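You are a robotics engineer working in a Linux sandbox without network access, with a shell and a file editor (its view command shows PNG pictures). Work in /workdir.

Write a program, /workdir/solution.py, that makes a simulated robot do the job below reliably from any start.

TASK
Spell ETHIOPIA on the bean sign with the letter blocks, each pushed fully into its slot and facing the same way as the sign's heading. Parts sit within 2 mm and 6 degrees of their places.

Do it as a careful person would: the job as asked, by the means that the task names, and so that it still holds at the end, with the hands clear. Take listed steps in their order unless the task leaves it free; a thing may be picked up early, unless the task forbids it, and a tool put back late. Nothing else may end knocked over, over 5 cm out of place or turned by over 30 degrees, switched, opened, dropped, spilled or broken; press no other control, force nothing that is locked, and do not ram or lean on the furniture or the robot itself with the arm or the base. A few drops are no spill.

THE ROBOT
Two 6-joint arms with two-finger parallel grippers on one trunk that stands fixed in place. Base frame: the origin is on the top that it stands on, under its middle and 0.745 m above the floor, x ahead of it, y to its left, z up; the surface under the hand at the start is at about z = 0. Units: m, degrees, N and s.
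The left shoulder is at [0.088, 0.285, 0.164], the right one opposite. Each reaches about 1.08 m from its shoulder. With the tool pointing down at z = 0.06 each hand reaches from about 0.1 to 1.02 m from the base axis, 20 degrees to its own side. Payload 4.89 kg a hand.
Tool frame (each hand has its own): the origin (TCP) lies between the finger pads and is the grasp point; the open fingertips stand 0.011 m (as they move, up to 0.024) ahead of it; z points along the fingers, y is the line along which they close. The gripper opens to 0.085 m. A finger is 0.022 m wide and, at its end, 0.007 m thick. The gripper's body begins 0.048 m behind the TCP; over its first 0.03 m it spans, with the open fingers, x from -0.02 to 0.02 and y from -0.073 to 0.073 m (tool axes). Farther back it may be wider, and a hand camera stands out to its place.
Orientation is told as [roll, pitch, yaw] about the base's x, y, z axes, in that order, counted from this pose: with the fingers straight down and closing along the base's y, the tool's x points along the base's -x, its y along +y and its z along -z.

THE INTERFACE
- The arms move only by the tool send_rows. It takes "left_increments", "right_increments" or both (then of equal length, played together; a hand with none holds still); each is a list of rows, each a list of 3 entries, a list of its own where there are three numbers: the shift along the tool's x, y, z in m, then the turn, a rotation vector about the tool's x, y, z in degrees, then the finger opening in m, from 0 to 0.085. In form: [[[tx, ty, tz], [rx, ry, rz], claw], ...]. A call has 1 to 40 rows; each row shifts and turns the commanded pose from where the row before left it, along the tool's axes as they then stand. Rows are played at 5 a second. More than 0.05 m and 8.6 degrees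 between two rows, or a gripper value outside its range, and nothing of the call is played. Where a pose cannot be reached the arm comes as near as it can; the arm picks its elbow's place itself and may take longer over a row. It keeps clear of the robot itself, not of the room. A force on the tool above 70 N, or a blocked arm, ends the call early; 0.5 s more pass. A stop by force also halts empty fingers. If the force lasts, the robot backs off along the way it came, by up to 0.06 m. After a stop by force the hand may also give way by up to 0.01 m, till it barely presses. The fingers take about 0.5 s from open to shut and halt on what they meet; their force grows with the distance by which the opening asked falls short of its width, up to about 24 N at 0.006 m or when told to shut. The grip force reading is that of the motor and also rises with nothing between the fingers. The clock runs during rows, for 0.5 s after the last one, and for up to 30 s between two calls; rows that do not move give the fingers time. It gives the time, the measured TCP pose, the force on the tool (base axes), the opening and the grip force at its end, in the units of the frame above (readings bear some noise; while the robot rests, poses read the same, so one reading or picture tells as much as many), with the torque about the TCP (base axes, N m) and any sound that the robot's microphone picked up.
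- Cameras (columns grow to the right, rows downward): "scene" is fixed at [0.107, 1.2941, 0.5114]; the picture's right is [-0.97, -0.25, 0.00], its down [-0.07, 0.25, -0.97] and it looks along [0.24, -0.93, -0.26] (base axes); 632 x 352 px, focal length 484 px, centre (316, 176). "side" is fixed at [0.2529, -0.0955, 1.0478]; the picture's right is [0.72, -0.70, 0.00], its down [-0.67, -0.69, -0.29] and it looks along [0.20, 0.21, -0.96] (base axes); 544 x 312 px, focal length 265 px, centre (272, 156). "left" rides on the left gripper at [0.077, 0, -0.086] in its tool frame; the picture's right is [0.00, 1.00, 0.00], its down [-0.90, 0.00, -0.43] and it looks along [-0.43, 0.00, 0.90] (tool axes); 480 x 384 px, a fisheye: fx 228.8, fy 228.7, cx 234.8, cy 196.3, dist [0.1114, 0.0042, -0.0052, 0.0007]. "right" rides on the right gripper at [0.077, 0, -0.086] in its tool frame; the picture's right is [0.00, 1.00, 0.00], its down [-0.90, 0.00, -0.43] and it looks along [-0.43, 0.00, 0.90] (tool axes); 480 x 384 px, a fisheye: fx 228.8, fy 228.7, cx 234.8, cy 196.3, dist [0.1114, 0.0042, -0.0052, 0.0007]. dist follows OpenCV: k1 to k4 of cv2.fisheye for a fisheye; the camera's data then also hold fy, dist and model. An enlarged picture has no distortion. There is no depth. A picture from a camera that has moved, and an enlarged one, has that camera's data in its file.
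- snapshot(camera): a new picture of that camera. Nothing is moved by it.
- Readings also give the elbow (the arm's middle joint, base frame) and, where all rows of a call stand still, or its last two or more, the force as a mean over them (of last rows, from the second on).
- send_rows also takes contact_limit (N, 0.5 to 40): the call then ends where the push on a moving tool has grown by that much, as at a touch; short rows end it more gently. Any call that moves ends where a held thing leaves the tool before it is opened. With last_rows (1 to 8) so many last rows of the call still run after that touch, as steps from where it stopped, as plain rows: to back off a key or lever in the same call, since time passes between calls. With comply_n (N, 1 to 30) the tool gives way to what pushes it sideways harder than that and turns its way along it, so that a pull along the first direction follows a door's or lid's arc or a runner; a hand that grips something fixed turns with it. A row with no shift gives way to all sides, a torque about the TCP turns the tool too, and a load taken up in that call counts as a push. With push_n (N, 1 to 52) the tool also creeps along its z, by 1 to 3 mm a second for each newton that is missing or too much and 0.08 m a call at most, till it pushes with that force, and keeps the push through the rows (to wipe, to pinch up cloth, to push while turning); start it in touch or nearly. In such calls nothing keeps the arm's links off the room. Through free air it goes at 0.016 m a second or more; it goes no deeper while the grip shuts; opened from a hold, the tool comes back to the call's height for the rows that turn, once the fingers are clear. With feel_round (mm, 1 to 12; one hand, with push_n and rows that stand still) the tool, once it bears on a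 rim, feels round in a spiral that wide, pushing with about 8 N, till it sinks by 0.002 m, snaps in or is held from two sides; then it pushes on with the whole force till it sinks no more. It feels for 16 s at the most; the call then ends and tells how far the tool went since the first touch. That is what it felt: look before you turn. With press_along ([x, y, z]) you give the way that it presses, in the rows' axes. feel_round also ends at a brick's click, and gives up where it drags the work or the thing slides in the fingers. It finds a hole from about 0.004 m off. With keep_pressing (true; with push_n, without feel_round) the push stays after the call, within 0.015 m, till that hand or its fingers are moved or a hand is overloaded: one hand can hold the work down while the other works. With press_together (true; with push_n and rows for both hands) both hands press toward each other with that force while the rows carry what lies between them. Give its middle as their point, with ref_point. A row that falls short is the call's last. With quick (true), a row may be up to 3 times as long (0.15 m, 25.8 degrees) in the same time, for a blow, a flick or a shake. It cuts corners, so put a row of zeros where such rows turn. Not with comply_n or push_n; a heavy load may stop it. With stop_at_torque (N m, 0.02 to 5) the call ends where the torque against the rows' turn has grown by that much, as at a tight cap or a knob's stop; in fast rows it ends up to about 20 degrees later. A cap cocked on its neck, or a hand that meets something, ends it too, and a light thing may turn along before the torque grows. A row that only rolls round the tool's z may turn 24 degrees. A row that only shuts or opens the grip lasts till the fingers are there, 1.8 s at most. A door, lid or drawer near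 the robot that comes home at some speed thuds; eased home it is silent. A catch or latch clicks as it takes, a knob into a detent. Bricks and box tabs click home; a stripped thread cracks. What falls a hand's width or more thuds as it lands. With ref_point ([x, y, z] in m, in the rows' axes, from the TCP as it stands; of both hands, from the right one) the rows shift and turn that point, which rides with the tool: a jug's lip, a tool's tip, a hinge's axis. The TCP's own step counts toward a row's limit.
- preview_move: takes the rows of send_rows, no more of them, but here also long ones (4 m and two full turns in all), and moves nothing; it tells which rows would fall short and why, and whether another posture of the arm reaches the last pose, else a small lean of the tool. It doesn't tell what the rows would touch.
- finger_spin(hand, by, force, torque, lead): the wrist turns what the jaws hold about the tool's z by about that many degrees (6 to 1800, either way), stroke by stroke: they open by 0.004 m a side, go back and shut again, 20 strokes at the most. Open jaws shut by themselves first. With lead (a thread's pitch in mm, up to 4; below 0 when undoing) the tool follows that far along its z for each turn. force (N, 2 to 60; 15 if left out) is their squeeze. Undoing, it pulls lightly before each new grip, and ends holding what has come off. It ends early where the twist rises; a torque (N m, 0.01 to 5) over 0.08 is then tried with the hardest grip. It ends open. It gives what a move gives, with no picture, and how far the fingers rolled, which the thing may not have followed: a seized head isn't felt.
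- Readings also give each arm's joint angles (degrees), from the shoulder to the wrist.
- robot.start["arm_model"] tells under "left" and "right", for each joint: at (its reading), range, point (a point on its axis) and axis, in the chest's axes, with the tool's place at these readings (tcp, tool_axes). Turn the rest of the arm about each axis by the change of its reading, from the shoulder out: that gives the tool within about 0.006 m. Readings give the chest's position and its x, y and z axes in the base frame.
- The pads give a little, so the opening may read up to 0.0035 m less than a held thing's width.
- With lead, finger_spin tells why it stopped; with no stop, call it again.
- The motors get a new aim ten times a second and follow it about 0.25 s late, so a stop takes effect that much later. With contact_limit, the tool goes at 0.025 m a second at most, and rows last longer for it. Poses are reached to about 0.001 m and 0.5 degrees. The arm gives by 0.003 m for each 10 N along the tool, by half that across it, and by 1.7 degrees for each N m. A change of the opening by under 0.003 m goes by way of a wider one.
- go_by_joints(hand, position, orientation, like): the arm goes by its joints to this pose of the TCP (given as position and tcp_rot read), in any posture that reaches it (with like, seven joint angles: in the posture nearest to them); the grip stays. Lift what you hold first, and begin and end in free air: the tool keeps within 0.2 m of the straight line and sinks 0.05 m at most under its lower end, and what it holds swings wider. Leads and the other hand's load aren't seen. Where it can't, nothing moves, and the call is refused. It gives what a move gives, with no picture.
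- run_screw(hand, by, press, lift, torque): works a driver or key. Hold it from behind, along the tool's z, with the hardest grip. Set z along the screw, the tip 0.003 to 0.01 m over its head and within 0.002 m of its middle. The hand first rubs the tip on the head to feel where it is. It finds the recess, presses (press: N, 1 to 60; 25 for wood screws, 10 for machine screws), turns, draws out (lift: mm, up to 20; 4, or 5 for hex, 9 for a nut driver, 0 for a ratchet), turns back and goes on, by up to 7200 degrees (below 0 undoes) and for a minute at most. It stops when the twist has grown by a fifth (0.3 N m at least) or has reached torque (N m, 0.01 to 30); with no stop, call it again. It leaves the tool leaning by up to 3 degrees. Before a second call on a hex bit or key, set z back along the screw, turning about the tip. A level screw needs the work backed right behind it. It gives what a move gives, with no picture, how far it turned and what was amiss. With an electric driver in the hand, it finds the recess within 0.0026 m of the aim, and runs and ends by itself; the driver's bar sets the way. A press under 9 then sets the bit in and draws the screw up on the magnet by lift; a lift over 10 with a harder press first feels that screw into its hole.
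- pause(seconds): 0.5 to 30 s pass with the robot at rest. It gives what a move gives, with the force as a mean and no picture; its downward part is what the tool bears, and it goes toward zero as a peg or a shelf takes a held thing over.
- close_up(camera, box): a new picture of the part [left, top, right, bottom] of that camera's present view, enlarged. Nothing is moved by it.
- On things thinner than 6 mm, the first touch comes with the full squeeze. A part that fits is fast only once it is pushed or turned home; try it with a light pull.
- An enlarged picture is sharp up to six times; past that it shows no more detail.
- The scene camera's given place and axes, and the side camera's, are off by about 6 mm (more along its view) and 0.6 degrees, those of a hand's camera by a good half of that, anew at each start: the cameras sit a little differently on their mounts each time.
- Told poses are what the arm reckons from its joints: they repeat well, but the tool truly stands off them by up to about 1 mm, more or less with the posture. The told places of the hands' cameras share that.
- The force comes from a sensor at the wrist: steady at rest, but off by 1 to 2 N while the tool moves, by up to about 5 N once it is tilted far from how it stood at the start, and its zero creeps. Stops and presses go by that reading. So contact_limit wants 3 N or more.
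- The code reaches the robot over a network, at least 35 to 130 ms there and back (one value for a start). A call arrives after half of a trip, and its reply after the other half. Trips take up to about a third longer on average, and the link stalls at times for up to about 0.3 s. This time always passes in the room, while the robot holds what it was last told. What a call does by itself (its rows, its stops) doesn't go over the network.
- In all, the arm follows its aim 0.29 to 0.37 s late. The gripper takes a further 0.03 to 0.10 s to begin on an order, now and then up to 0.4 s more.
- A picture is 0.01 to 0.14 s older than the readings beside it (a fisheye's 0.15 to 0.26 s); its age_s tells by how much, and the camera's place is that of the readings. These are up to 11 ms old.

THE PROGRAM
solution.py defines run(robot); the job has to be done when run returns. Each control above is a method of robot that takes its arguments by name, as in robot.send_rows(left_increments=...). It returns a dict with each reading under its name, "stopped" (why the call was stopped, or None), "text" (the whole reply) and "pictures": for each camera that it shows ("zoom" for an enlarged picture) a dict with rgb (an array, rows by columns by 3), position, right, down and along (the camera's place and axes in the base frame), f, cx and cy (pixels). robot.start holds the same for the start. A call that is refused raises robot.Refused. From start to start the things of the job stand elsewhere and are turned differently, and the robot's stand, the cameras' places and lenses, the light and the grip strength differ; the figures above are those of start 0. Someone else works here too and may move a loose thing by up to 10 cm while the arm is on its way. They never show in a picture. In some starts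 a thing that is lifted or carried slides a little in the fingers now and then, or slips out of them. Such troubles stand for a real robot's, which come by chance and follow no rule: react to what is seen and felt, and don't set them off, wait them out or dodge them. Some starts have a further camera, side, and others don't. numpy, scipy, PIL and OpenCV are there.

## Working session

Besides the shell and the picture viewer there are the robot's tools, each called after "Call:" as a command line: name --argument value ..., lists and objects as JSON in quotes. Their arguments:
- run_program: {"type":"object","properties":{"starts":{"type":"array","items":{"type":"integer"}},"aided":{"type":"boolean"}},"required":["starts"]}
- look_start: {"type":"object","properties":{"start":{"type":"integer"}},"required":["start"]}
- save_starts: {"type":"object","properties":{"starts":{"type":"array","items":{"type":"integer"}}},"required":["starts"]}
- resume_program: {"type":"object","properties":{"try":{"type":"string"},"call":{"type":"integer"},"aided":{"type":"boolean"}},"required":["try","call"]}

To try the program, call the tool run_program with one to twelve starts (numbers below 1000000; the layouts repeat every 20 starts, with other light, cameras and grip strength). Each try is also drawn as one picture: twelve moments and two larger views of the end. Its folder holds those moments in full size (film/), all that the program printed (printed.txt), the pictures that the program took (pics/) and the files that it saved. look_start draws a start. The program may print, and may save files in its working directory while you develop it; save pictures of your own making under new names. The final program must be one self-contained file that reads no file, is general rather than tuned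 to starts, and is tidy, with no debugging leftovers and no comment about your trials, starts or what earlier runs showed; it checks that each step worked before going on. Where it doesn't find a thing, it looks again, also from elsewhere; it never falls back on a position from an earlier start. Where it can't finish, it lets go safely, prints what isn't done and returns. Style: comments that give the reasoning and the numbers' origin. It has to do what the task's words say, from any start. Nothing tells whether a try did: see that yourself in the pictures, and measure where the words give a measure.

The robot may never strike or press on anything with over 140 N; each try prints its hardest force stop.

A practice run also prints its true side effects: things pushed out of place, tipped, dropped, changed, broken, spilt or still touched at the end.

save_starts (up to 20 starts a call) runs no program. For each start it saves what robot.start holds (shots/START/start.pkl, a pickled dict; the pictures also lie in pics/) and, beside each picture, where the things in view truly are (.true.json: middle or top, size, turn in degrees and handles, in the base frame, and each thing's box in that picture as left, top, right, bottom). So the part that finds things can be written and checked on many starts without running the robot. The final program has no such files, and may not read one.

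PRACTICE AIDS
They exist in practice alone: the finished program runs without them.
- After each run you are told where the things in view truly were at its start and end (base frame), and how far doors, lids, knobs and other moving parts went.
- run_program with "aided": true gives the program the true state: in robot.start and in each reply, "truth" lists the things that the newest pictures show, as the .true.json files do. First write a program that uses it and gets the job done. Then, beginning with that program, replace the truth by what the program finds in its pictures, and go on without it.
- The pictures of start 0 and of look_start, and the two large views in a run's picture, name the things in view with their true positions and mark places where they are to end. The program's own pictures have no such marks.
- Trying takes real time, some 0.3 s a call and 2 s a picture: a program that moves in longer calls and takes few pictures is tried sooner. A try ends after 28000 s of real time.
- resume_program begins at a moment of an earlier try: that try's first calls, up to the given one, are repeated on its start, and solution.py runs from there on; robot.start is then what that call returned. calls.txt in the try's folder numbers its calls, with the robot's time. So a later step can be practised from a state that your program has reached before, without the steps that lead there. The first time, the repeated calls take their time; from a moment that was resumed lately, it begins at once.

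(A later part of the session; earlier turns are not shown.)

```bash
cd /workdir; cat src/a_head.py src/c1_view.py; cat dev/t_surv.py dev/show.py dev/surv.py
```

```text
"""Spell ETHIOPIA on the bean sign.

The hand cameras survey the table, are calibrated on the sign's slots, and find
and read the letter blocks. A standing block is gripped by its top and pushed
into its slot. A lying one is lifted by one hand and passed to the other, which
takes it by its top. Every step is checked by sight or touch; after a setback
the table is surveyed anew. At the end each letter is read back from the sign.

Lengths are in metres and angles in degrees, unless a comment says otherwise.
"""
import collections
import functools
import itertools

import cv2
import numpy as np
from scipy import ndimage
from scipy.optimize import least_squares
from scipy.spatial.distance import cdist
from scipy.spatial.transform import Rotation

WORD = "ETHIOPIA"
HANDS = ("right", "left")
OTHER = {"right": "left", "left": "right"}
X, Y, Z = np.eye(3)


class Setback(Exception):
    """A step did not work out; the program looks again and plans anew."""


# --------------------------------------------------------------------------
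# Poses (4 x 4 matrices) and boxes (a pose and three half sizes)
# --------------------------------------------------------------------------

def pose(position=(0, 0, 0), axes=np.eye(3)):
    matrix = np.eye(4)
    matrix[:3, :3], matrix[:3, 3] = axes, position
    return matrix


def rotation(axis, degrees):
    return pose(axes=Rotation.from_rotvec(axis * degrees, degrees=True).as_matrix())


def axes_from(z, x):
    """Right-handed axes with this z, and x as near as can be to the given."""
    z = z / np.linalg.norm(z)
    x = x - z * (x @ z)
    x = x / np.linalg.norm(x)
    return np.column_stack([x, np.cross(z, x), z])


def heading(degrees):
    return np.array([np.cos(np.radians(degrees)), np.sin(np.radians(degrees)), 0.0])


def pointing_down(position, yaw):
    """The tool with its fingers straight down, at the yaw that readings tell."""
    return pose(position, axes_from(-Z, -heading(yaw)))


def shifted(matrix, by):
    return pose(by) @ matrix


def apply(matrix, points):
    return points @ matrix[:3, :3].T + matrix[:3, 3]


def apply_each(matrices, points):
    """The points as each of many poses places them, with the poses' axis last but one."""
    return np.einsum("fij,...j->...fi", matrices[:, :3, :3], points, optimize=True) + matrices[:, :3, 3]


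def turn_between(a, b):
    """The rotation vector, in a's axes, that leads from a to b."""
    return Rotation.from_matrix(a[:3, :3].T @ b[:3, :3]).as_rotvec(degrees=True)


def apart(a, b):
    """The distance and the angle between two poses."""
    return np.array([np.linalg.norm(a[:3, 3] - b[:3, 3]), np.linalg.norm(turn_between(a, b))])


def box(low, high):
    return pose(np.add(low, high) / 2), np.abs(np.subtract(high, low)) / 2


def placed(frame, boxes):
    return [(frame @ own, half) for own, half in boxes]


def points_in(boxes, spacing):
    """Points that fill these boxes, corners included, at most so far apart."""
    def filling(half):
        lines = [np.linspace(-h, h, int(np.ceil(2 * h / spacing)) + 1) for h in half]
        return np.stack(np.meshgrid(*lines), axis=-1).reshape(-1, 3)
    return np.vstack([apply(frame, filling(half)) for frame, half in boxes])


def seen_from_boxes(points, boxes):
    """The points in each box's own axes, and the boxes' half sizes to match."""
    frames, halves = (np.array(column) for column in zip(*boxes))
    return (points.reshape(-1, 3) - frames[:, None, :3, 3]) @ frames[:, :3, :3], halves[:, None]


def distances(points, boxes):
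    """Each point's distance from the nearest box; negative inside one."""
    local, halves = seen_from_boxes(points, boxes)
    beyond = np.moveaxis(np.abs(local) - halves, -1, 0).copy()   # sums over the first axis are the quickest
    each = np.linalg.norm(np.maximum(beyond, 0), axis=0) + np.minimum(beyond.max(axis=0), 0)
    return each.min(axis=0).reshape(points.shape[:-1])


def clearance(points, boxes):
    return distances(points, boxes).min() if boxes else np.inf


def hidden(eye, points, boxes):
    """Which points lie behind a box; one that merely touches a box does not."""
    start, halves = seen_from_boxes(eye, boxes)
    way = seen_from_boxes(points, boxes)[0] - start + 1e-12
    crossings = (-halves - start) / way, (halves - start) / way
    enters, leaves = np.minimum(*crossings).max(axis=-1), np.maximum(*crossings).min(axis=-1)
    return ((enters < leaves) & (enters < 0.98) & (leaves > 0)).any(axis=0).reshape(points.shape[:-1])


def plane_grid(frame, half_x, half_y, step):
    """Points on the x-y plane of a frame, x along the rows, centred on its origin."""
    xs, ys = (step * np.arange(-round(half / step), round(half / step) + 1) for half in (half_x, half_y))
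    return apply(frame, np.stack([*np.meshgrid(xs, ys), np.zeros((len(ys), len(xs)))], axis=-1))


# --------------------------------------------------------------------------
# The gripper's shape and the hand cameras
# --------------------------------------------------------------------------

# The hand camera in tool axes, as the robot's description gives it.
CAMERA_ON_TOOL = pose([0.077, 0, -0.086], axes_from(np.array([-0.431, 0, 0.902]), Y))

# A finger in slices, measured in side views: how far back from the tip a slice
# begins and ends, its half width, and its thickness outward from the pad.
FINGER = [(0.000, 0.006, 0.011, 0.0075), (0.006, 0.012, 0.011, 0.016), (0.012, 0.019, 0.011, 0.019),
          (0.019, 0.032, 0.012, 0.025), (0.032, 0.046, 0.014, 0.032)]

# Behind the palm: the gripper's body, its plug housing, and the camera.
WRIST_BOXES = [box([-0.04, -0.04, -0.16], [0.04, 0.04, -0.078]), box([-0.058, -0.03, -0.12], [0, 0.03, -0.08]),
               box([0.04, -0.03, -0.13], [0.105, 0.03, -0.078])]


def tip_ahead(opening):
    """How far the fingertips are ahead of the TCP.

    They swing on 57.5 mm links: 11 mm ahead when open, 24 mm when nearly shut."""
    return np.sqrt(0.0575 ** 2 - (opening / 2 - 0.0055) ** 2) - 0.033


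def finger_boxes(opening):
    """Both fingers, their knuckles and the palm, in tool axes."""
    inner, tip = opening / 2, tip_ahead(opening)
    boxes = []
    for side in (-1, 1):
        boxes += [box([-half, side * inner, tip - begins], [half, side * (inner + thickness), tip - ends])
                  for begins, ends, half, thickness in FINGER]
        boxes += [box([-0.02, side * min(inner, 0.02), tip - 0.046], [0.02, side * (inner + 0.034), -0.048])]
    return boxes + [box([-0.02, -0.073, -0.085], [0.02, 0.073, -0.048])]


@functools.cache
def gripper_points(opening):
    """Points that fill the gripper; closest near the tips, where room is tight."""
    boxes = finger_boxes(opening) + WRIST_BOXES
    return np.vstack([points_in([part], 0.0045 if part[0][2, 3] > -0.005 else 0.012 if part[1][0] < 0.03 else 0.03)
                      for part in boxes])


def tint_of(rgb):
    """A camera's colour cast, from a picture that mostly shows the grey table."""
    lit = np.float32(rgb[(rgb.min(axis=-1) > 50) & (rgb.max(axis=-1) < 245)])   # not the gripper, not glare
    return np.median(lit / lit[:, 1:2], axis=0)


def is_pale(colours):
    """Log red less log green is -0.14 to 0.04 for cream, under -0.2 for the board, over 0.16 for wood."""
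    return np.abs(colours[..., 0] - colours[..., 1] + 0.035) < 0.135


def is_brown(colours):
    """Log red less log blue is under 0.15 for cream, and 0.25 to 0.7 for wood."""
    return colours[..., 0] - colours[..., 2] > 0.2


class View:
    """One picture of a hand camera, with the gripper as it then stood.

    The camera's place is worked out from the tool's and the mount's error: the
    place that the picture tells strays from the tool's by up to 3 mm."""

    def __init__(self, hand, picture, tool, opening, mount, tint, other_hand=()):
        self.hand, self.picture, self.tool, self.mount = hand, picture, tool, mount
        self.tint = tint  #DEV
        told = axes_from(np.array(picture["along"]), np.array(picture["right"]))
        self.aim = pose(axes=(tool @ CAMERA_ON_TOOL)[:3, :3].T @ told)   # a close-up looks at its box's middle
        self.fingers = placed(tool, finger_boxes(opening))
        self.blockers = self.fingers + list(other_hand)
        self.fisheye = picture.get("model") == "fisheye"
        self.blur = 0.7 if self.fisheye else 1.5   # pixels; a close-up has more to spare
        # Logarithms make an edge equally strong in glare and in shadow; the
        # added 12 keeps the grain of dark parts small.
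        self.shade = np.log(cv2.GaussianBlur(np.float32(picture["rgb"] / tint), (0, 0), self.blur) + 12)

    @property
    def camera(self):
        return self.tool @ CAMERA_ON_TOOL @ self.mount @ self.aim

    @property
    def eye(self):
        return self.camera[:3, 3]

    def project(self, points):
        """The pixels (column, row) at which points of the base frame appear."""
        lens, camera = self.picture, self.camera.astype(points.dtype)
        local = (points - camera[:3, 3]) @ camera[:3, :3]
        if self.fisheye:
            radius = np.hypot(local[..., 0], local[..., 1]) + 1e-12
            angle = np.minimum(np.arctan2(radius, local[..., 2]), 1.6)   # the formula fails behind the lens
            scale = angle * np.polyval(np.array([*lens["dist"][::-1], 1], points.dtype), angle ** 2) / radius
        else:
            scale = 1 / np.maximum(local[..., 2], 1e-6)
        # The told centre counts from the picture's corner, not a pixel's middle.
        return np.stack([local[..., 0] * scale * lens["f"] + (lens["cx"] - 0.5),
                         local[..., 1] * scale * lens.get("fy", lens["f"]) + (lens["cy"] - 0.5)], axis=-1)

    def shows(self, pixels, border=3):
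        """Which pixels are in the picture; the fisheye's corners are black."""
        size = np.array(self.shade.shape[1::-1])
        inside = ((pixels > border) & (pixels < size - border)).all(axis=-1)
        if self.fisheye:
            inside &= np.linalg.norm(pixels - [self.picture["cx"], self.picture["cy"]], axis=-1) < 272 - border
        return inside

    def sees(self, points, boxes=()):
        """Which points are in the picture, and behind no gripper and no box."""
        return self.shows(self.project(points)) & ~hidden(self.eye, points, self.blockers + list(boxes))

    def beside_fingers(self):
        """A mask of the pixels that show the room: quicker than sees for many points."""
        mask = np.ascontiguousarray(self.shows(np.indices(self.shade.shape[1::-1]).T), np.uint8)
        for part in self.fingers:
            cv2.fillConvexPoly(mask, cv2.convexHull(np.int32(self.project(points_in([part], 0.01)))), 0)
        return np.float32(cv2.erode(mask, np.ones((5, 5), np.uint8)))

    @staticmethod
    def at(image, pixels):
        """An image's values at pixels of any array shape; 0 outside of it."""
        flat = pixels.reshape(-1, 2).astype(np.float32)
        padded = np.resize(flat, (len(flat) // 1000 + 1, 1000, 2))   # remap wants rows of limited length
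        values = cv2.remap(image, padded, None, cv2.INTER_LINEAR)
        return values.reshape(-1, *image.shape[2:])[:len(flat)].reshape(pixels.shape[:-1] + image.shape[2:])

    def colours(self, points):
        """The log colours at these points, and whether each is beside the fingers."""
        pixels = self.project(points)
        return self.at(self.shade, pixels), self.at(self.beside_fingers, pixels) > 0.99


"""Level detection on all saved surveys; caches blocks."""
import sys,time; sys.path.insert(0,'/workdir/dev')
from surv import *
from multiprocessing import Pool
import os; TF=S.top_faces
def one(a):
    d,i=a; s=load(d)[i]; vs=[view(k) for k in s['views']]; fx=S.placed(s['stand'],S.FIXTURES); t0=time.process_time()
    cf=f"/tmp/guess_{d.split('/')[-1]}_{i}.pkl"
    if not os.path.exists(cf): pickle.dump(TF(vs,S.apply(s['stand'],0.1*S.Y),(0.24,0.48),S.RESTING,0.3),open(cf,'wb'))
    S.top_faces=lambda *a: pickle.load(open(cf,'rb'))
    bl=S.find_blocks(vs,S.apply(s['stand'],0.1*S.Y),(0.24,0.48),fx)
    return [b.frame for b in bl],time.process_time()-t0,S.find_blocks.notes
def match(s,frames):
    tr=[t for t in s['truth'] if 'letter' in t['name']]; u=[]
    for t in tr:
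        if not any(x['name']==t['name'] and np.linalg.norm(np.subtract(x['centre'],t['centre']))<0.003 for x in u): u.append(t)
    miss,bad,used=[],[],set()
    for t in u:
        es=[np.linalg.norm(S.apply(f,-0.006*S.Z)-t['centre']) for f in frames]; j=int(np.argmin(es))
        rel=S.apply(np.linalg.inv(s['stand']),np.array(t['centre']))
        tl=np.degrees(np.arccos(np.clip(frames[j][2,2],-1,1)))
        if es[j]>0.016: miss.append(f"{t['name'][7]}({rel[0]:.3f},{rel[1]:.3f},{t['centre'][2]:.3f}) tilt {t['tilt']}")
        else:
            used.add(j)
            if es[j]>0.002 or abs(tl-t['tilt'])>4: bad.append(f"{t['name'][7]}({rel[0]:.3f},{rel[1]:.3f},{t['centre'][2]:.3f}) tilt {t['tilt']} vs {tl:.0f} err {es[j]*1000:.0f}")
    ghosts=[np.round(S.apply(np.linalg.inv(s['stand']),f[:3,3])+[0,0,S.SIGN_TOP],3).tolist() for j,f in enumerate(frames) if j not in used]
    return miss,bad,ghosts
if __name__=='__main__':
    jobs=[(d,i) for d in sorted(glob.glob(sys.argv[1])) for i in range(len(load(d))) if len(sys.argv)<3 or str(i) in sys.argv[2]]
    res=Pool(2).map(one,jobs,1); pickle.dump(dict(zip(jobs,res)),open('/tmp/found.pkl','wb'))
    for (d,i),(fr,t,notes) in zip(jobs,res):
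        m,b,g=match(load(d)[i],fr); print(d[-11:],i,len(fr),f'{t:.1f}s',len(notes),'MISS' if m else '',*m,'BAD' if b else '',*b,'GHOST' if g else '',*g)
import sys; sys.path.insert(0,'/workdir/dev')
from surv import *
from kept import draw
from mont import mont
def crops(s,vs,point,frames,n=4,label=''):
    ims=[]
    for v in S.nearest_views(vs,point,n):
        im=draw(v,[(S.pose(point+S.Z*5),(0,0,0))][:0]+[(f,(0,0,255)) for f in frames if np.linalg.norm(f[:3,3]-point)<0.07],3)
        c=(v.project(point)*3).astype(int); k=160; im=cv2.copyMakeBorder(im,k,k,k,k,0); im=np.ascontiguousarray(im[c[1]:c[1]+2*k,c[0]:c[0]+2*k])
        cv2.putText(im,label,(3,12),0,0.45,(0,255,255),1); ims.append(im)
    return ims+[0*ims[0]]*(n-len(ims))
if __name__=='__main__':
    L=pickle.load(open(sys.argv[1],'rb')); ims=[]
    for a in sys.argv[2:]:
        n,i,x,y,z=a.split(','); d=f'runs/012_start{n}' if n.isdigit() else 'runs/'+n; s=load(d)[int(i)]; vs=[view(k) for k in s['views']]
        p=S.apply(s['stand'],np.array([float(x),float(y),float(z)-S.SIGN_TOP])); ims+=crops(s,vs,p,L[d,int(i)][0],3,a)
    mont(ims,'/tmp/m.png',6,320)
import sys,pickle,numpy as np,cv2,glob
sys.path.insert(0,'/workdir'); sys.path.insert(0,'/workdir/dev')
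import solution as S
from kept import view
from kept import tints
def load(d):
    K=pickle.load(open(d+'/surveys.pkl','rb')); T=tints(d)
    for s in K:
        for k in s['views']: k.setdefault('tint',T[k['hand']])
    return K
```

```bash
cd /workdir; cat src/f_job.py
```

```text
# --------------------------------------------------------------------------
# The job
# --------------------------------------------------------------------------

# Where the right camera surveys from (the left one opposite): how far behind
# the sign, how far to the left, and the tool's yaw. The first four show the
# slots at three yaws, for the calibration; the rest look back at the blocks.
SURVEY = [(0.06, 0.10, -90), (0.03, -0.07, 0), (0.03, -0.25, 0), (0.06, -0.14, 90),
          (0.27, -0.07, 150), (0.29, -0.25, 160), (0.16, -0.40, 90)]
MOST_SETBACKS = 6    # in a row, with no letter seated in between
MOST_MOVES = 60      # eight if all goes well
PUSH = 10            # newtons, to seat a block: the fit is loose, and more makes it creep in the fingers

Plan = collections.namedtuple("Plan", "cost block hand grip opening")


def is_home(frame, seat):
    """Whether a block is fully in its slot.

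    Only with its tenon in the slot can it stand upright at that height, so
    sideways the test leaves room for a sign that has been nudged."""
    return abs(frame[2, 3] - seat[2, 3]) < 0.002 and np.all(apart(frame, seat) < [0.006, 6])


class Speller:
    def __init__(self, robot):
        self.rig = Rig(robot)
        self.sign = self.stand = None   # the sign's frame, and the same as read from the robot's side
        self.blocks = []
        self.failed_grips = []                 # tool poses at which the fingers found no block
        self.in_vain = collections.Counter()   # how often a letter, hand and width ended in a set-down
        self.surveys = 0
        # The held block, the hand that has it, its pose in that hand, the pads' distance.
        self.held = self.holder = self.in_hand = self.held_width = None

    # ---- what is known

    @property
    def fixtures(self):
        return placed(self.stand, FIXTURES)

    def neighbours(self, block, place, radius=0.25):
        """The boxes of the other blocks round a place."""
        return boxes_of(other for other in self.blocks
                        if other is not block and np.linalg.norm(other.middle - place) < radius)

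    def surroundings(self, block):
        return self.fixtures + self.neighbours(block, block.middle)

    def seat(self, slot):
        return slot_frame(self.sign, slot) @ pose(BODY[2] * Z)

    def seated(self, slot):
        """The block that is in this slot as it should be, or None."""
        return next((block for block in self.blocks if block is not self.held and block.letter == WORD[slot]
                     and is_home(block.frame, self.seat(slot))), None)

    def open_slots(self):
        return [slot for slot in range(len(WORD)) if not self.seated(slot)]

    def loose_blocks(self):
        done = [self.seated(slot) for slot in range(len(WORD))]
        return [block for block in self.blocks if block not in done]

    def unfound_letters(self):
        """The letters still needed that no block is known to bear."""
        return (collections.Counter(WORD[slot] for slot in self.open_slots())
                - collections.Counter(block.letter for block in self.loose_blocks()))

    def slots_for(self, block):
        letters = block.letter or self.unfound_letters()
        return [slot for slot in self.open_slots() if WORD[slot] in letters]

    def on_sign(self, block):
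        row = placed(self.sign, [box([-0.18, -0.03, 0], [0.18, 0.03, 0.1])])
        return clearance(apply(block.frame, BLOCK_POINTS), row) < 0

    # ---- looking

    def locate_sign(self):
        """Find the sign roughly, which also tells where the walls are."""
        rig = self.rig
        for hand in HANDS:   # a hand may start close to the wall, where it has no room to turn
            tool = rig.tool(hand)
            rig.move(hand, shifted(tool, [min(0, 0.42 - tool[0, 3]), 0, 0.04 * (tool[2, 3] < 0.45)]))
        for place in ([0.31, 0.04, 0.27], [0.36, -0.12, 0.3], [0.36, 0.2, 0.3], [0.4, 0.04, 0.36]):
            rig.alone("right", pointing_down(place, 0), OPEN)
            self.stand = find_sign(rig.look("right"))
            if self.stand is not None:
                rig.wall = self.stand[0, 3] + WALL_BEHIND_SIGN
                rig.side_wall = min(NEAREST_SIDE_WALL, self.stand[1, 3] - WALL_RIGHT_OF_SIGN)
                return
        raise Setback("the sign is not in sight")

    def tour(self, stations):
        """Pictures from both hands. Each tour stands a little elsewhere than the last."""
        rig, views = self.rig, []
        elsewhere = 0.025 * heading(137 * self.surveys) * (self.surveys > 0)
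        yaw_behind = np.degrees(np.arctan2(self.stand[1, 1], self.stand[0, 1]))
        for hand in sorted(HANDS, key=rig.parked):
            mirror = MIRROR[hand][1]
            for behind, left, yaw in stations:
                eye = apply(self.stand, np.array([-left * mirror, behind, 0.2 - SIGN_TOP])) + elsewhere
                yaw = yaw * mirror + yaw_behind
                tool = pointing_down(eye + CAMERA_ON_TOOL[0, 3] * heading(yaw), yaw)
                if rig.reaches(hand, tool):
                    rig.alone(hand, tool, OPEN)
                    views.append(rig.look(hand))
        self.surveys += 1
        return views

    def measure_sign(self, views):
        """Find the sign's place from its open slots; the first time, calibrate the cameras too."""
        rig, first = self.rig, self.sign is None
        stand, sightings = calibrate(views, self.stand, first)
        log('SIGN', (stand[:3, 3] - self.stand[:3, 3]) * 1000, apart(stand, self.stand)[1], dict(sightings))  #DEV
        if first:
            if min(sightings[hand] for hand in HANDS) < 12:
                raise Setback("a hand camera sees too few of the sign's slots")
            for view in views:
                rig.mount[view.hand] = rig.lens[view.hand].mount = view.mount
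            self.sign = stand @ rotation(Z, 0 if heading_is_in_front(views, stand) else 180)
            self.stand = stand
        elif sightings.total() > 3:
            self.sign, self.stand = stand @ np.linalg.inv(self.stand) @ self.sign, stand

    def survey(self):
        """Find the sign and all blocks anew, and read what can be read of them."""
        if self.sign is None:
            self.locate_sign()
        views, before = self.tour(SURVEY), self.blocks
        self.measure_sign(views)
        keep_survey(self, views)  #DEV
        area = apply(self.stand, 0.1 * Y), (0.24, 0.48)
        self.blocks = find_blocks(views, *area, self.fixtures)
        self.recognise(views, before)

    def recognise(self, views, before):
        for block in self.blocks:
            for old, turn in itertools.product(before, (0, 180)):
                frame = block.frame @ rotation(Z, turn)
                if old.letter and np.all(apart(frame, old.frame) < [0.003, 6]):   # it has not moved
                    block.frame, block.letter = frame, old.letter
            if not block.letter:
                read_block(block, views, self.surroundings(block))

    def viewpoints(self, frame, boxes):
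        """Hands and tool poses with a clear sight of a block's -y face, best first."""
        rig, face = self.rig, face_of(frame)
        letter, whole = plane_grid(face, 0.016, 0.019, 0.008), apply(frame, BLOCK_POINTS[::9])
        eyes = []
        for slant, azimuth in itertools.product(range(20, 100, 15), range(0, 360, 20)):
            sight = np.cos(np.radians(slant)) * Z + np.sin(np.radians(slant)) * heading(azimuth)
            # At 0.24 m the camera is high enough for the fingers to clear all blocks.
            distance = max(0.22, (0.24 - face[2, 3]) / sight[2])
            eye = face[:3, 3] + distance * sight
            if sight @ face[:3, 2] > 0.3 and distance < 0.34 and not hidden(eye, letter, boxes).any():
                eyes.append((sight @ face[:3, 2] / distance, azimuth, eye))
        hands = [OTHER[self.holder]] if self.held else sorted(HANDS, key=rig.parked)
        other = rig.joints(self.holder) if self.held else PARKED
        for tilt, hand in itertools.product((0, 45), hands):
            for _, azimuth, eye in sorted(eyes, key=lambda option: -option[0]):
                turns = [rotation(heading(azimuth + 90), tilt) @ pointing_down(0 * Z, yaw) for yaw in range(0, 360, 30)]
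                tools = [shifted(turn, eye - apply(turn, CAMERA_ON_TOOL[:3, 3])) for turn in turns]
                tools = [tool for tool in tools if rig.lens[hand].sees(rig.as_for_lens(hand, tool, whole)).all()
                         and rig.reaches(hand, tool, other_joints=other, floor=TALLEST)]
                if tools:
                    yield hand, min(tools, key=lambda tool: np.abs(inverse(hand, tool) - rig.joints(hand)).max())

    def close_ups(self, block, frame, count=2):
        """Close-ups of one face of a block, each from another place, taken as asked for."""
        boxes = self.surroundings(block) + (self.rig.gripper_boxes(self.holder) if self.held else [])
        for hand, tool in itertools.islice(self.viewpoints(frame, boxes), 0, 3 * count, 3):
            (self.rig.travel if self.held else self.rig.alone)(hand, tool, OPEN)
            yield self.rig.look(hand, frame[:3, 3])

    def read(self, block):
        """Look closely at a block's faces till one of them shows its letter."""
        for frame in [block.frame, block.frame @ rotation(Z, 180)][:1 if block.blank else 2]:
            for view in self.close_ups(block, frame):
                boxes = self.surroundings(block)
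                fitted, _ = fit_block([view], frame, boxes, [0.001] * 3, [1.5] * 3)
                reading = read_face([view], fitted, boxes)
                if reading == BLANK:
                    block.frame, block.blank = frame @ rotation(Z, 180), True
                    break
                if reading:
                    block.frame, block.letter = frame, reading
                    return

    def see_held(self):
        """Check that the block is still held, and measure how it lies in the hand."""
        rig, hand = self.rig, self.holder
        self.check_grip(hand, self.held_width)
        view = rig.look(hand, apply(rig.tool(hand), self.in_hand[:3, 3]))
        in_hand = fit_held(view, self.in_hand)
        _f = view.tool @ (self.in_hand if in_hand is None else in_hand)  #DEV
        log('held', *fit_held.last, apart(_f, view.tool @ self.in_hand))  #DEV
        keep('held', view, view.tool @ self.in_hand, _f, fit_held.last[1], self.held_width)  #DEV
        if in_hand is None:
            raise Setback("the held block is not to be made out")
        self.take(hand, self.held, in_hand, self.held_width)

    def see_again(self, block, hand):
        """Check from above that a block is where it was, and measure its place anew."""
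        view, boxes = self.rig.look(hand, block.middle), self.surroundings(block)
        (frame, score), (rival, its_score) = (
            fit_block([view], block.frame, boxes, [shift, shift, 0], [0, 0, turn], rounds=10, samples=120)
            for shift, turn in ((0.001, 1.5), (0.008, 10)))
        log('again', block.letter, score, apart(frame, block.frame), its_score, apart(rival, block.frame))  #DEV
        keep('again', view, block.frame, frame, score, boxes)  #DEV
        if its_score > score + 0.05:
            frame, score = rival, its_score
        if score < 0.4 or np.any(apart(frame, block.frame) > [0.004, 8]):   # one view scores less than many
            raise Setback(f"the block {block.letter or '?'} is not where it was")
        return frame

    def see_seat(self, slot):
        """A slot's seat as the holding hand sees it: the sign is loose, and may have been nudged."""
        frame = slot_frame(self.sign, slot)
        middle = find_slot(self.rig.look(self.holder, frame[:3, 3]), frame, 0.005)
        log('slot', middle is not None and (middle - frame[:3, 3])[:2] * 1000)  #DEV
        return self.seat(slot) if middle is None else shifted(self.seat(slot), (middle - frame[:3, 3]) * [1, 1, 0])

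    # ---- planning

    def insertion(self, hand, block, in_hand, width):
        """A slot into which the hand can push the block as it holds it, or None."""
        opening = round(width + RELEASE, 4)
        for slot in self.slots_for(block):
            seat = self.seat(slot)
            tool, others = seat @ np.linalg.inv(in_hand), self.neighbours(block, seat[:3, 3])
            way_down = np.vstack([apply(seat, BLOCK_POINTS) + height * Z for height in (0, 0.05)])
            if (lean(tool) < STEEPEST and clearance(way_down, others) > 0.002
                    and clearance(apply(tool, gripper_points(opening)), others + self.fixtures) > 0.003
                    and self.rig.reaches(hand, tool, opening=opening)):
                return slot
        return None

    def top_grips(self, hand, block):
        """The grips on its top with which this hand could seat the block."""
        return (grip for grip in TOP_GRIPS
                if self.insertion(hand, block, np.linalg.inv(grip.tool), grip.width) is not None)

    def way_cost(self, block, hand, grip):
        """What the way to the slot costs, if this hand takes the block with this grip."""
        if grip.way == PASSED_ON and any(self.top_grips(OTHER[hand], block)):
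            # An unread block may turn out to need the left slots, which the right arm reaches best.
            return PASSED_ON + (not block.letter and hand == "right")
        if grip.way == 0 and block.letter and self.insertion(hand, block, np.linalg.inv(grip.tool), grip.width) is not None:
            return 0
        return SET_DOWN

    def plan(self, blocks, obstacles):
        """The cheapest way to pick up one of these blocks, or None."""
        best, fixtures = Plan(np.inf, None, None, None, None), self.fixtures
        others = {block: boxes_of(other for other in obstacles if other is not block
                                  and np.linalg.norm(other.middle - block.middle) < 0.2) for block in blocks}
        for grip, block in itertools.product(GRIPS, blocks):
            tool = block.frame @ grip.tool
            # An unread block comes late: it may be a spare, or be read once it stands free.
            cost = grip.cost + lean(tool) / 30 + 2 * (not block.letter)
            if cost >= best.cost or lean(tool) > STEEPEST:
                continue
            opening, room = room_to_grip(tool, grip.width, others[block], fixtures)
            # A block's place is known to 1 mm; 5 mm of room is plenty, 2 mm nearly a set-down's worth.
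            cost += 0.5 * max(0, 5 - 1000 * room) ** 2
            cost += 3 * sum(np.all(apart(tool, failed) < [0.008, 20]) for failed in self.failed_grips)
            for hand in HANDS:
                if room > 0.001 and cost < best.cost and self.rig.reaches(hand, tool, opening=opening):
                    whole = cost - grip.way + self.way_cost(block, hand, grip) + 0.3 * self.rig.parked(hand)
                    whole += 2 * self.in_vain[block.letter, hand, grip.width]
                    best = min(best, Plan(whole, block, hand, grip, opening), key=lambda plan: plan.cost)
        return best if best.block else None

    # ---- handling

    def take(self, hand, block, in_hand, width):
        self.held, self.holder, self.in_hand, self.held_width = block, hand, in_hand, width
        block.frame = self.rig.tool(hand) @ in_hand

    def check_grip(self, hand, width):
        """The pads give by up to 3.5 mm; any other width is not the block held as meant."""
        if not -0.004 < self.rig.width(hand) - width < 0.002:
            raise Setback(f"the {hand} fingers are {self.rig.width(hand) * 1000:.0f} mm apart, not {width * 1000:.0f}")

    def close_on(self, hand, tool, width):
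        """Bring the fingers round a block, feeling their way for the last 25 mm, and shut them."""
        self.rig.move(hand, backed(tool, 0.025))
        if self.rig.touch(hand, tool, 5) > 0.003:
            raise Setback(f"the {hand} fingers met something on their way to a block")
        self.rig.fingers(hand, SHUT)
        self.check_grip(hand, width)

    def release(self, hand):
        self.rig.fingers(hand, min(OPEN, self.rig.width(hand) + RELEASE))

    def pick(self, plan):
        rig, (_, block, hand, grip, opening) = self.rig, plan
        rig.alone(hand, backed(block.frame @ grip.tool, 0.05), opening)
        block.frame = self.see_again(block, hand)   # someone may have moved it meanwhile
        tool = block.frame @ grip.tool
        try:
            self.close_on(hand, tool, grip.width)
        except Setback:
            self.failed_grips.append(tool)
            if rig.opening[hand] == SHUT:
                rig.fingers(hand, max(opening, min(OPEN, rig.width(hand) + RELEASE)))
            raise
        self.take(hand, block, between_pads(np.linalg.inv(rig.tool(hand)) @ block.frame, grip.width), grip.width)
        rig.rise(hand)
        self.check_grip(hand, grip.width)

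    def meetings(self, grip):
        """Places for the held block at which the other hand can take it with this grip.

        The two hands lean toward each other from their own sides, like a V."""
        rig, giver, taker = self.rig, self.holder, OTHER[self.holder]
        giving = np.linalg.inv(self.in_hand)
        # The nudge settles which way is down when the hands are right opposite.
        own = pose(axes=axes_from(giving[:3, 2] - grip.tool[:3, 2], giving[:3, 2] + grip.tool[:3, 2] + 1e-3 * X))
        places = [np.array([self.stand[0, 3] + behind, left, TRAVEL_HEIGHT + 0.01])
                  for behind in (0.22, 0.16, 0.28) for left in (0, 0.1, -0.1)]
        frames = [pose(place, axes_from(heading(90 + yaw) * MIRROR[giver], -Z)) @ own.T
                  for yaw in (0, 20, -20) for place in places]
        for frame in [rig.tool(giver) @ self.in_hand] * (not rig.parked(taker)) + frames:
            taking, joints = frame @ grip.tool, inverse(giver, frame @ giving)
            if (rig.room(giver, joints, floor=TALLEST) > ROOM_MARGIN
                    and rig.reaches(taker, taking, other_joints=joints, hands_meet=True)
                    and rig.reaches(taker, backed(taking, 0.1), other_joints=joints)):
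                yield frame

    def free_top_grips(self, grips):
        """Those of these grips for which the holding hand leaves 3 mm of room."""
        fingers = finger_boxes(self.held_width) + finger_boxes(self.held_width + RELEASE)
        giver = placed(np.linalg.inv(self.in_hand), fingers + WRIST_BOXES)
        return (grip for grip in grips
                if all(clearance(apply(grip.tool, gripper_points(opening)), giver) > 0.003 for opening in (0.016, 0.036)))

    def go_to_meeting(self, grips):
        """Bring the held block to where it can be taken with one of these grips; returns that."""
        for grip in self.free_top_grips(grips):
            for frame in self.meetings(grip):
                if np.any(apart(frame, self.rig.tool(self.holder) @ self.in_hand) > [0.001, 0.5]):
                    self.rig.alone(self.holder, frame @ np.linalg.inv(self.in_hand))
                self.see_held()
                return grip
        return None

    def pass_on(self):
        """Give the held block to the other hand, which takes its top; False if it cannot."""
        rig, block, giver, taker = self.rig, self.held, self.holder, OTHER[self.holder]
        if not block.letter:   # it lay on its face, which now looks toward the other hand
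            if self.go_to_meeting(TOP_GRIPS):
                self.read(block)
                self.in_hand = np.linalg.inv(rig.tool(giver)) @ block.frame
            if not block.letter:
                return False
        grip = self.go_to_meeting(self.top_grips(taker, block))
        if grip is None:
            return False
        rig.travel(taker, backed(block.frame @ grip.tool, 0.1), 0.036)
        self.see_held()   # it may have slid meanwhile
        grip = next(self.free_top_grips(other for other in self.top_grips(taker, block)
                                        if apart(other.tool, grip.tool)[1] < 1), None)
        if grip is None:
            return False
        self.close_on(taker, block.frame @ grip.tool, grip.width)
        self.take(taker, block, between_pads(np.linalg.inv(rig.tool(taker)) @ block.frame, grip.width), grip.width)
        self.part_hands()
        self.check_grip(taker, grip.width)
        rig.park(giver)
        return True

    def part_hands(self):
        """If the hands are together, the one that is not to hold the block opens and backs off."""
        if self.holder and self.rig.hands_meet():
            hand = OTHER[self.holder]
            self.release(hand)
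            self.rig.move(hand, backed(self.rig.tool(hand), 0.1))

    def push_home(self, tool, feel):
        """Lower the tenon into its slot; whether the block came down to the sign."""
        rig, hand = self.rig, self.holder

        def above():
            self.check_grip(hand, self.held_width)
            log('above', (rig.tool(hand)[:3, 3] - tool[:3, 3]) * 1000, rig.state['stopped'] and rig.state['stopped'][17:70])  #DEV
            return rig.tool(hand)[2, 3] - tool[2, 3]

        for height in (0.035, 0.02):   # in stages, each mending the last; the tenon is 12 mm long
            rig.move(hand, shifted(tool, height * Z))
        rig.touch(hand, shifted(tool, -0.008 * Z), 6)
        if not -0.007 < above() < 0.02:   # it met nothing, or something other than the sign
            return False
        rig.press_down(hand, PUSH)   # the chamfers guide it in from about 1 mm off
        if above() > 0.005:          # it stands on the rim
            rig.press_down(hand, PUSH, feel_round=feel)
        return -0.008 < above() < 0.0025   # too low, it has only been pushed up in the fingers

    def insert(self):
        """Seat the held block in its slot; False if it cannot be done as it is held."""
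        rig, hand, block = self.rig, self.holder, self.held
        for feel in (2, 4, 5):   # mm: narrowly at first, lest it drag the sign; the next letter is 7 mm away
            slot = self.insertion(hand, block, self.in_hand, self.held_width)
            if slot is None:
                return False
            # Behind the row the block shows against the board, not against its like.
            rig.alone(hand, raised(self.seat(slot) @ pose(0.045 * Y) @ np.linalg.inv(self.in_hand)))
            self.see_held()
            if self.insertion(hand, block, self.in_hand, self.held_width) != slot:
                continue
            seat = self.see_seat(slot)
            tool = seat @ np.linalg.inv(self.in_hand)
            rig.move(hand, raised(tool))
            if self.push_home(tool, feel):
                self.release(hand)
                self.held, block.frame = None, seat
                rig.rise(hand)
                self.see_again(block, hand)
                return True
            log('MISS')  #DEV
            rig.rise(hand)
        raise Setback(f"the {block.letter} does not go into its slot")

    def set_down(self):
        """Put the held block on a free part of the table, upright if the hand can."""
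        rig, hand, block = self.rig, self.holder, self.held
        # Behind the board and midway between the arms, both reach it from any side.
        spots = [np.array([self.stand[0, 3] + behind, left, 0]) for behind in (0.25, 0.29)
                 for left in np.arange(-0.24, 0.25, 0.03)]
        spots.sort(key=lambda spot: abs(spot[1]) / 10 - min(0.08, clearance(spot, self.neighbours(block, spot))))
        ways = sorted([(2, 0), (0, 0), (0, 180), (1, 0), (1, 180)], key=lambda way: (way[0] != 2) * STEEPEST / 2 + lean(
            resting_frame(way[0], 0 * Z, 0) @ rotation(Z, way[1]) @ np.linalg.inv(self.in_hand)))
        for (upright, turn), spot, angle in itertools.product(ways, spots, range(0, 360, 45)):
            frame = resting_frame(upright, spot, angle) @ rotation(Z, turn)
            frame[2, 3] -= apply(frame, BLOCK_POINTS)[:, 2].min()
            tool = frame @ np.linalg.inv(self.in_hand)
            points = np.vstack([apply(frame, BLOCK_POINTS), apply(tool, gripper_points(round(self.held_width + RELEASE, 4)))])
            if (lean(tool) < STEEPEST + 20 and clearance(points, self.fixtures[:-1] + self.neighbours(block, spot)) > 0.015
                    and rig.reaches(hand, tool)):
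                rig.alone(hand, shifted(tool, 0.03 * Z))
                rig.touch(hand, shifted(tool, -0.012 * Z), 4)
                self.release(hand)
                self.held, block.frame = None, frame
                rig.rise(hand)
                return
        raise Setback("there is no free place to put the block down")

    def let_go(self):
        """Leave both hands empty and up, without dropping anything."""
        self.part_hands()
        if self.held and self.rig.width(self.holder) > 0.005:
            self.set_down()
        self.held = None
        for hand in HANDS:
            if self.rig.opening[hand] == SHUT:
                self.release(hand)
            self.rig.rise(hand)

    # ---- the whole

    def move_one_block(self):
        """Bring the block that is easiest to take to its slot, or a step nearer to it."""
        for block in self.loose_blocks():
            if not block.letter and (self.unfound_letters() or self.on_sign(block)):
                self.read(block)
        wanted = [block for block in self.loose_blocks() if self.slots_for(block) or self.on_sign(block)]
        # If blocks lie too close for any clean grip, a finger may brush one that is to be moved anyway.
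        plan = self.plan(wanted, self.blocks) or self.plan(wanted, [block for block in self.blocks if block not in wanted])
        if plan is None:
            if self.open_slots():
                raise Setback("no block for the open slots is found that a hand can grip")
            return
        log('PLAN', plan.block.letter, plan.hand, plan.cost, plan.grip.way, plan.grip.width, plan.opening, lean(plan.block.frame @ plan.grip.tool))  #DEV
        self.pick(plan)
        if not ((plan.block.letter and self.insert()) or (self.pass_on() and self.insert())):
            self.in_vain[plan.block.letter, plan.hand, plan.grip.width] += 1
            self.set_down()

    def read_back(self):
        """Check from the front that each slot has its letter, fully home and facing the reader."""
        for slot, letter in enumerate(WORD):
            block = self.seated(slot)
            seat = pose(block.middle * [1, 1, 0] + self.seat(slot)[2, 3] * Z, self.sign[:3, :3])
            for view in self.close_ups(block, seat, 3):
                boxes = self.surroundings(block)
                frame, score = fit_block([view], seat, boxes, [0.001, 0.0005, 0.003], [1.5, 2.5, 1], seat[:3, :3])
                reading = read_face([view], frame, boxes)
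                keep('back', view, seat, frame, score, boxes)  #DEV
                log('back', letter, reading, score, (frame[:3, 3] - seat[:3, 3]) * 1000)  #DEV
                if score > 0.4 and reading == letter and is_home(frame, seat):
                    break
            else:
                block.letter = None
                raise Setback(f"slot {slot + 1} does not show its {letter} as it should")

    def spell(self):
        """Work till the word has been read back, or no more headway is made."""
        surveyed, setbacks, fewest_open = False, 0, len(WORD)
        for _ in range(MOST_MOVES):
            try:
                if not surveyed:
                    self.let_go()
                    self.survey()
                    surveyed = True
                elif self.open_slots():
                    self.move_one_block()
                    if len(self.open_slots()) < fewest_open:
                        setbacks, fewest_open = 0, len(self.open_slots())
                else:
                    self.read_back()
                    return True
            except Setback as setback:
                print("Looking again:", setback)
                surveyed, setbacks = False, setbacks + 1
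                if setbacks > MOST_SETBACKS:
                    break
        return False

    def withdraw(self):
        try:
            self.let_go()
            for hand in HANDS:
                self.rig.park(hand)
        except Setback as setback:
            print("The hands could not be drawn back:", setback)


def run(robot):
    speller = Speller(robot)
    done = speller.spell()
    speller.withdraw()
    if done:
        print(f"{WORD} is spelt and has been read back from the sign.")
    elif speller.sign is None:
        print("Not done: the sign was not found.")
    else:
        missing = ", ".join(f"{WORD[slot]} in slot {slot + 1}" for slot in speller.open_slots())
        print("Not done:", missing or "the word could not be read back from the sign")
```

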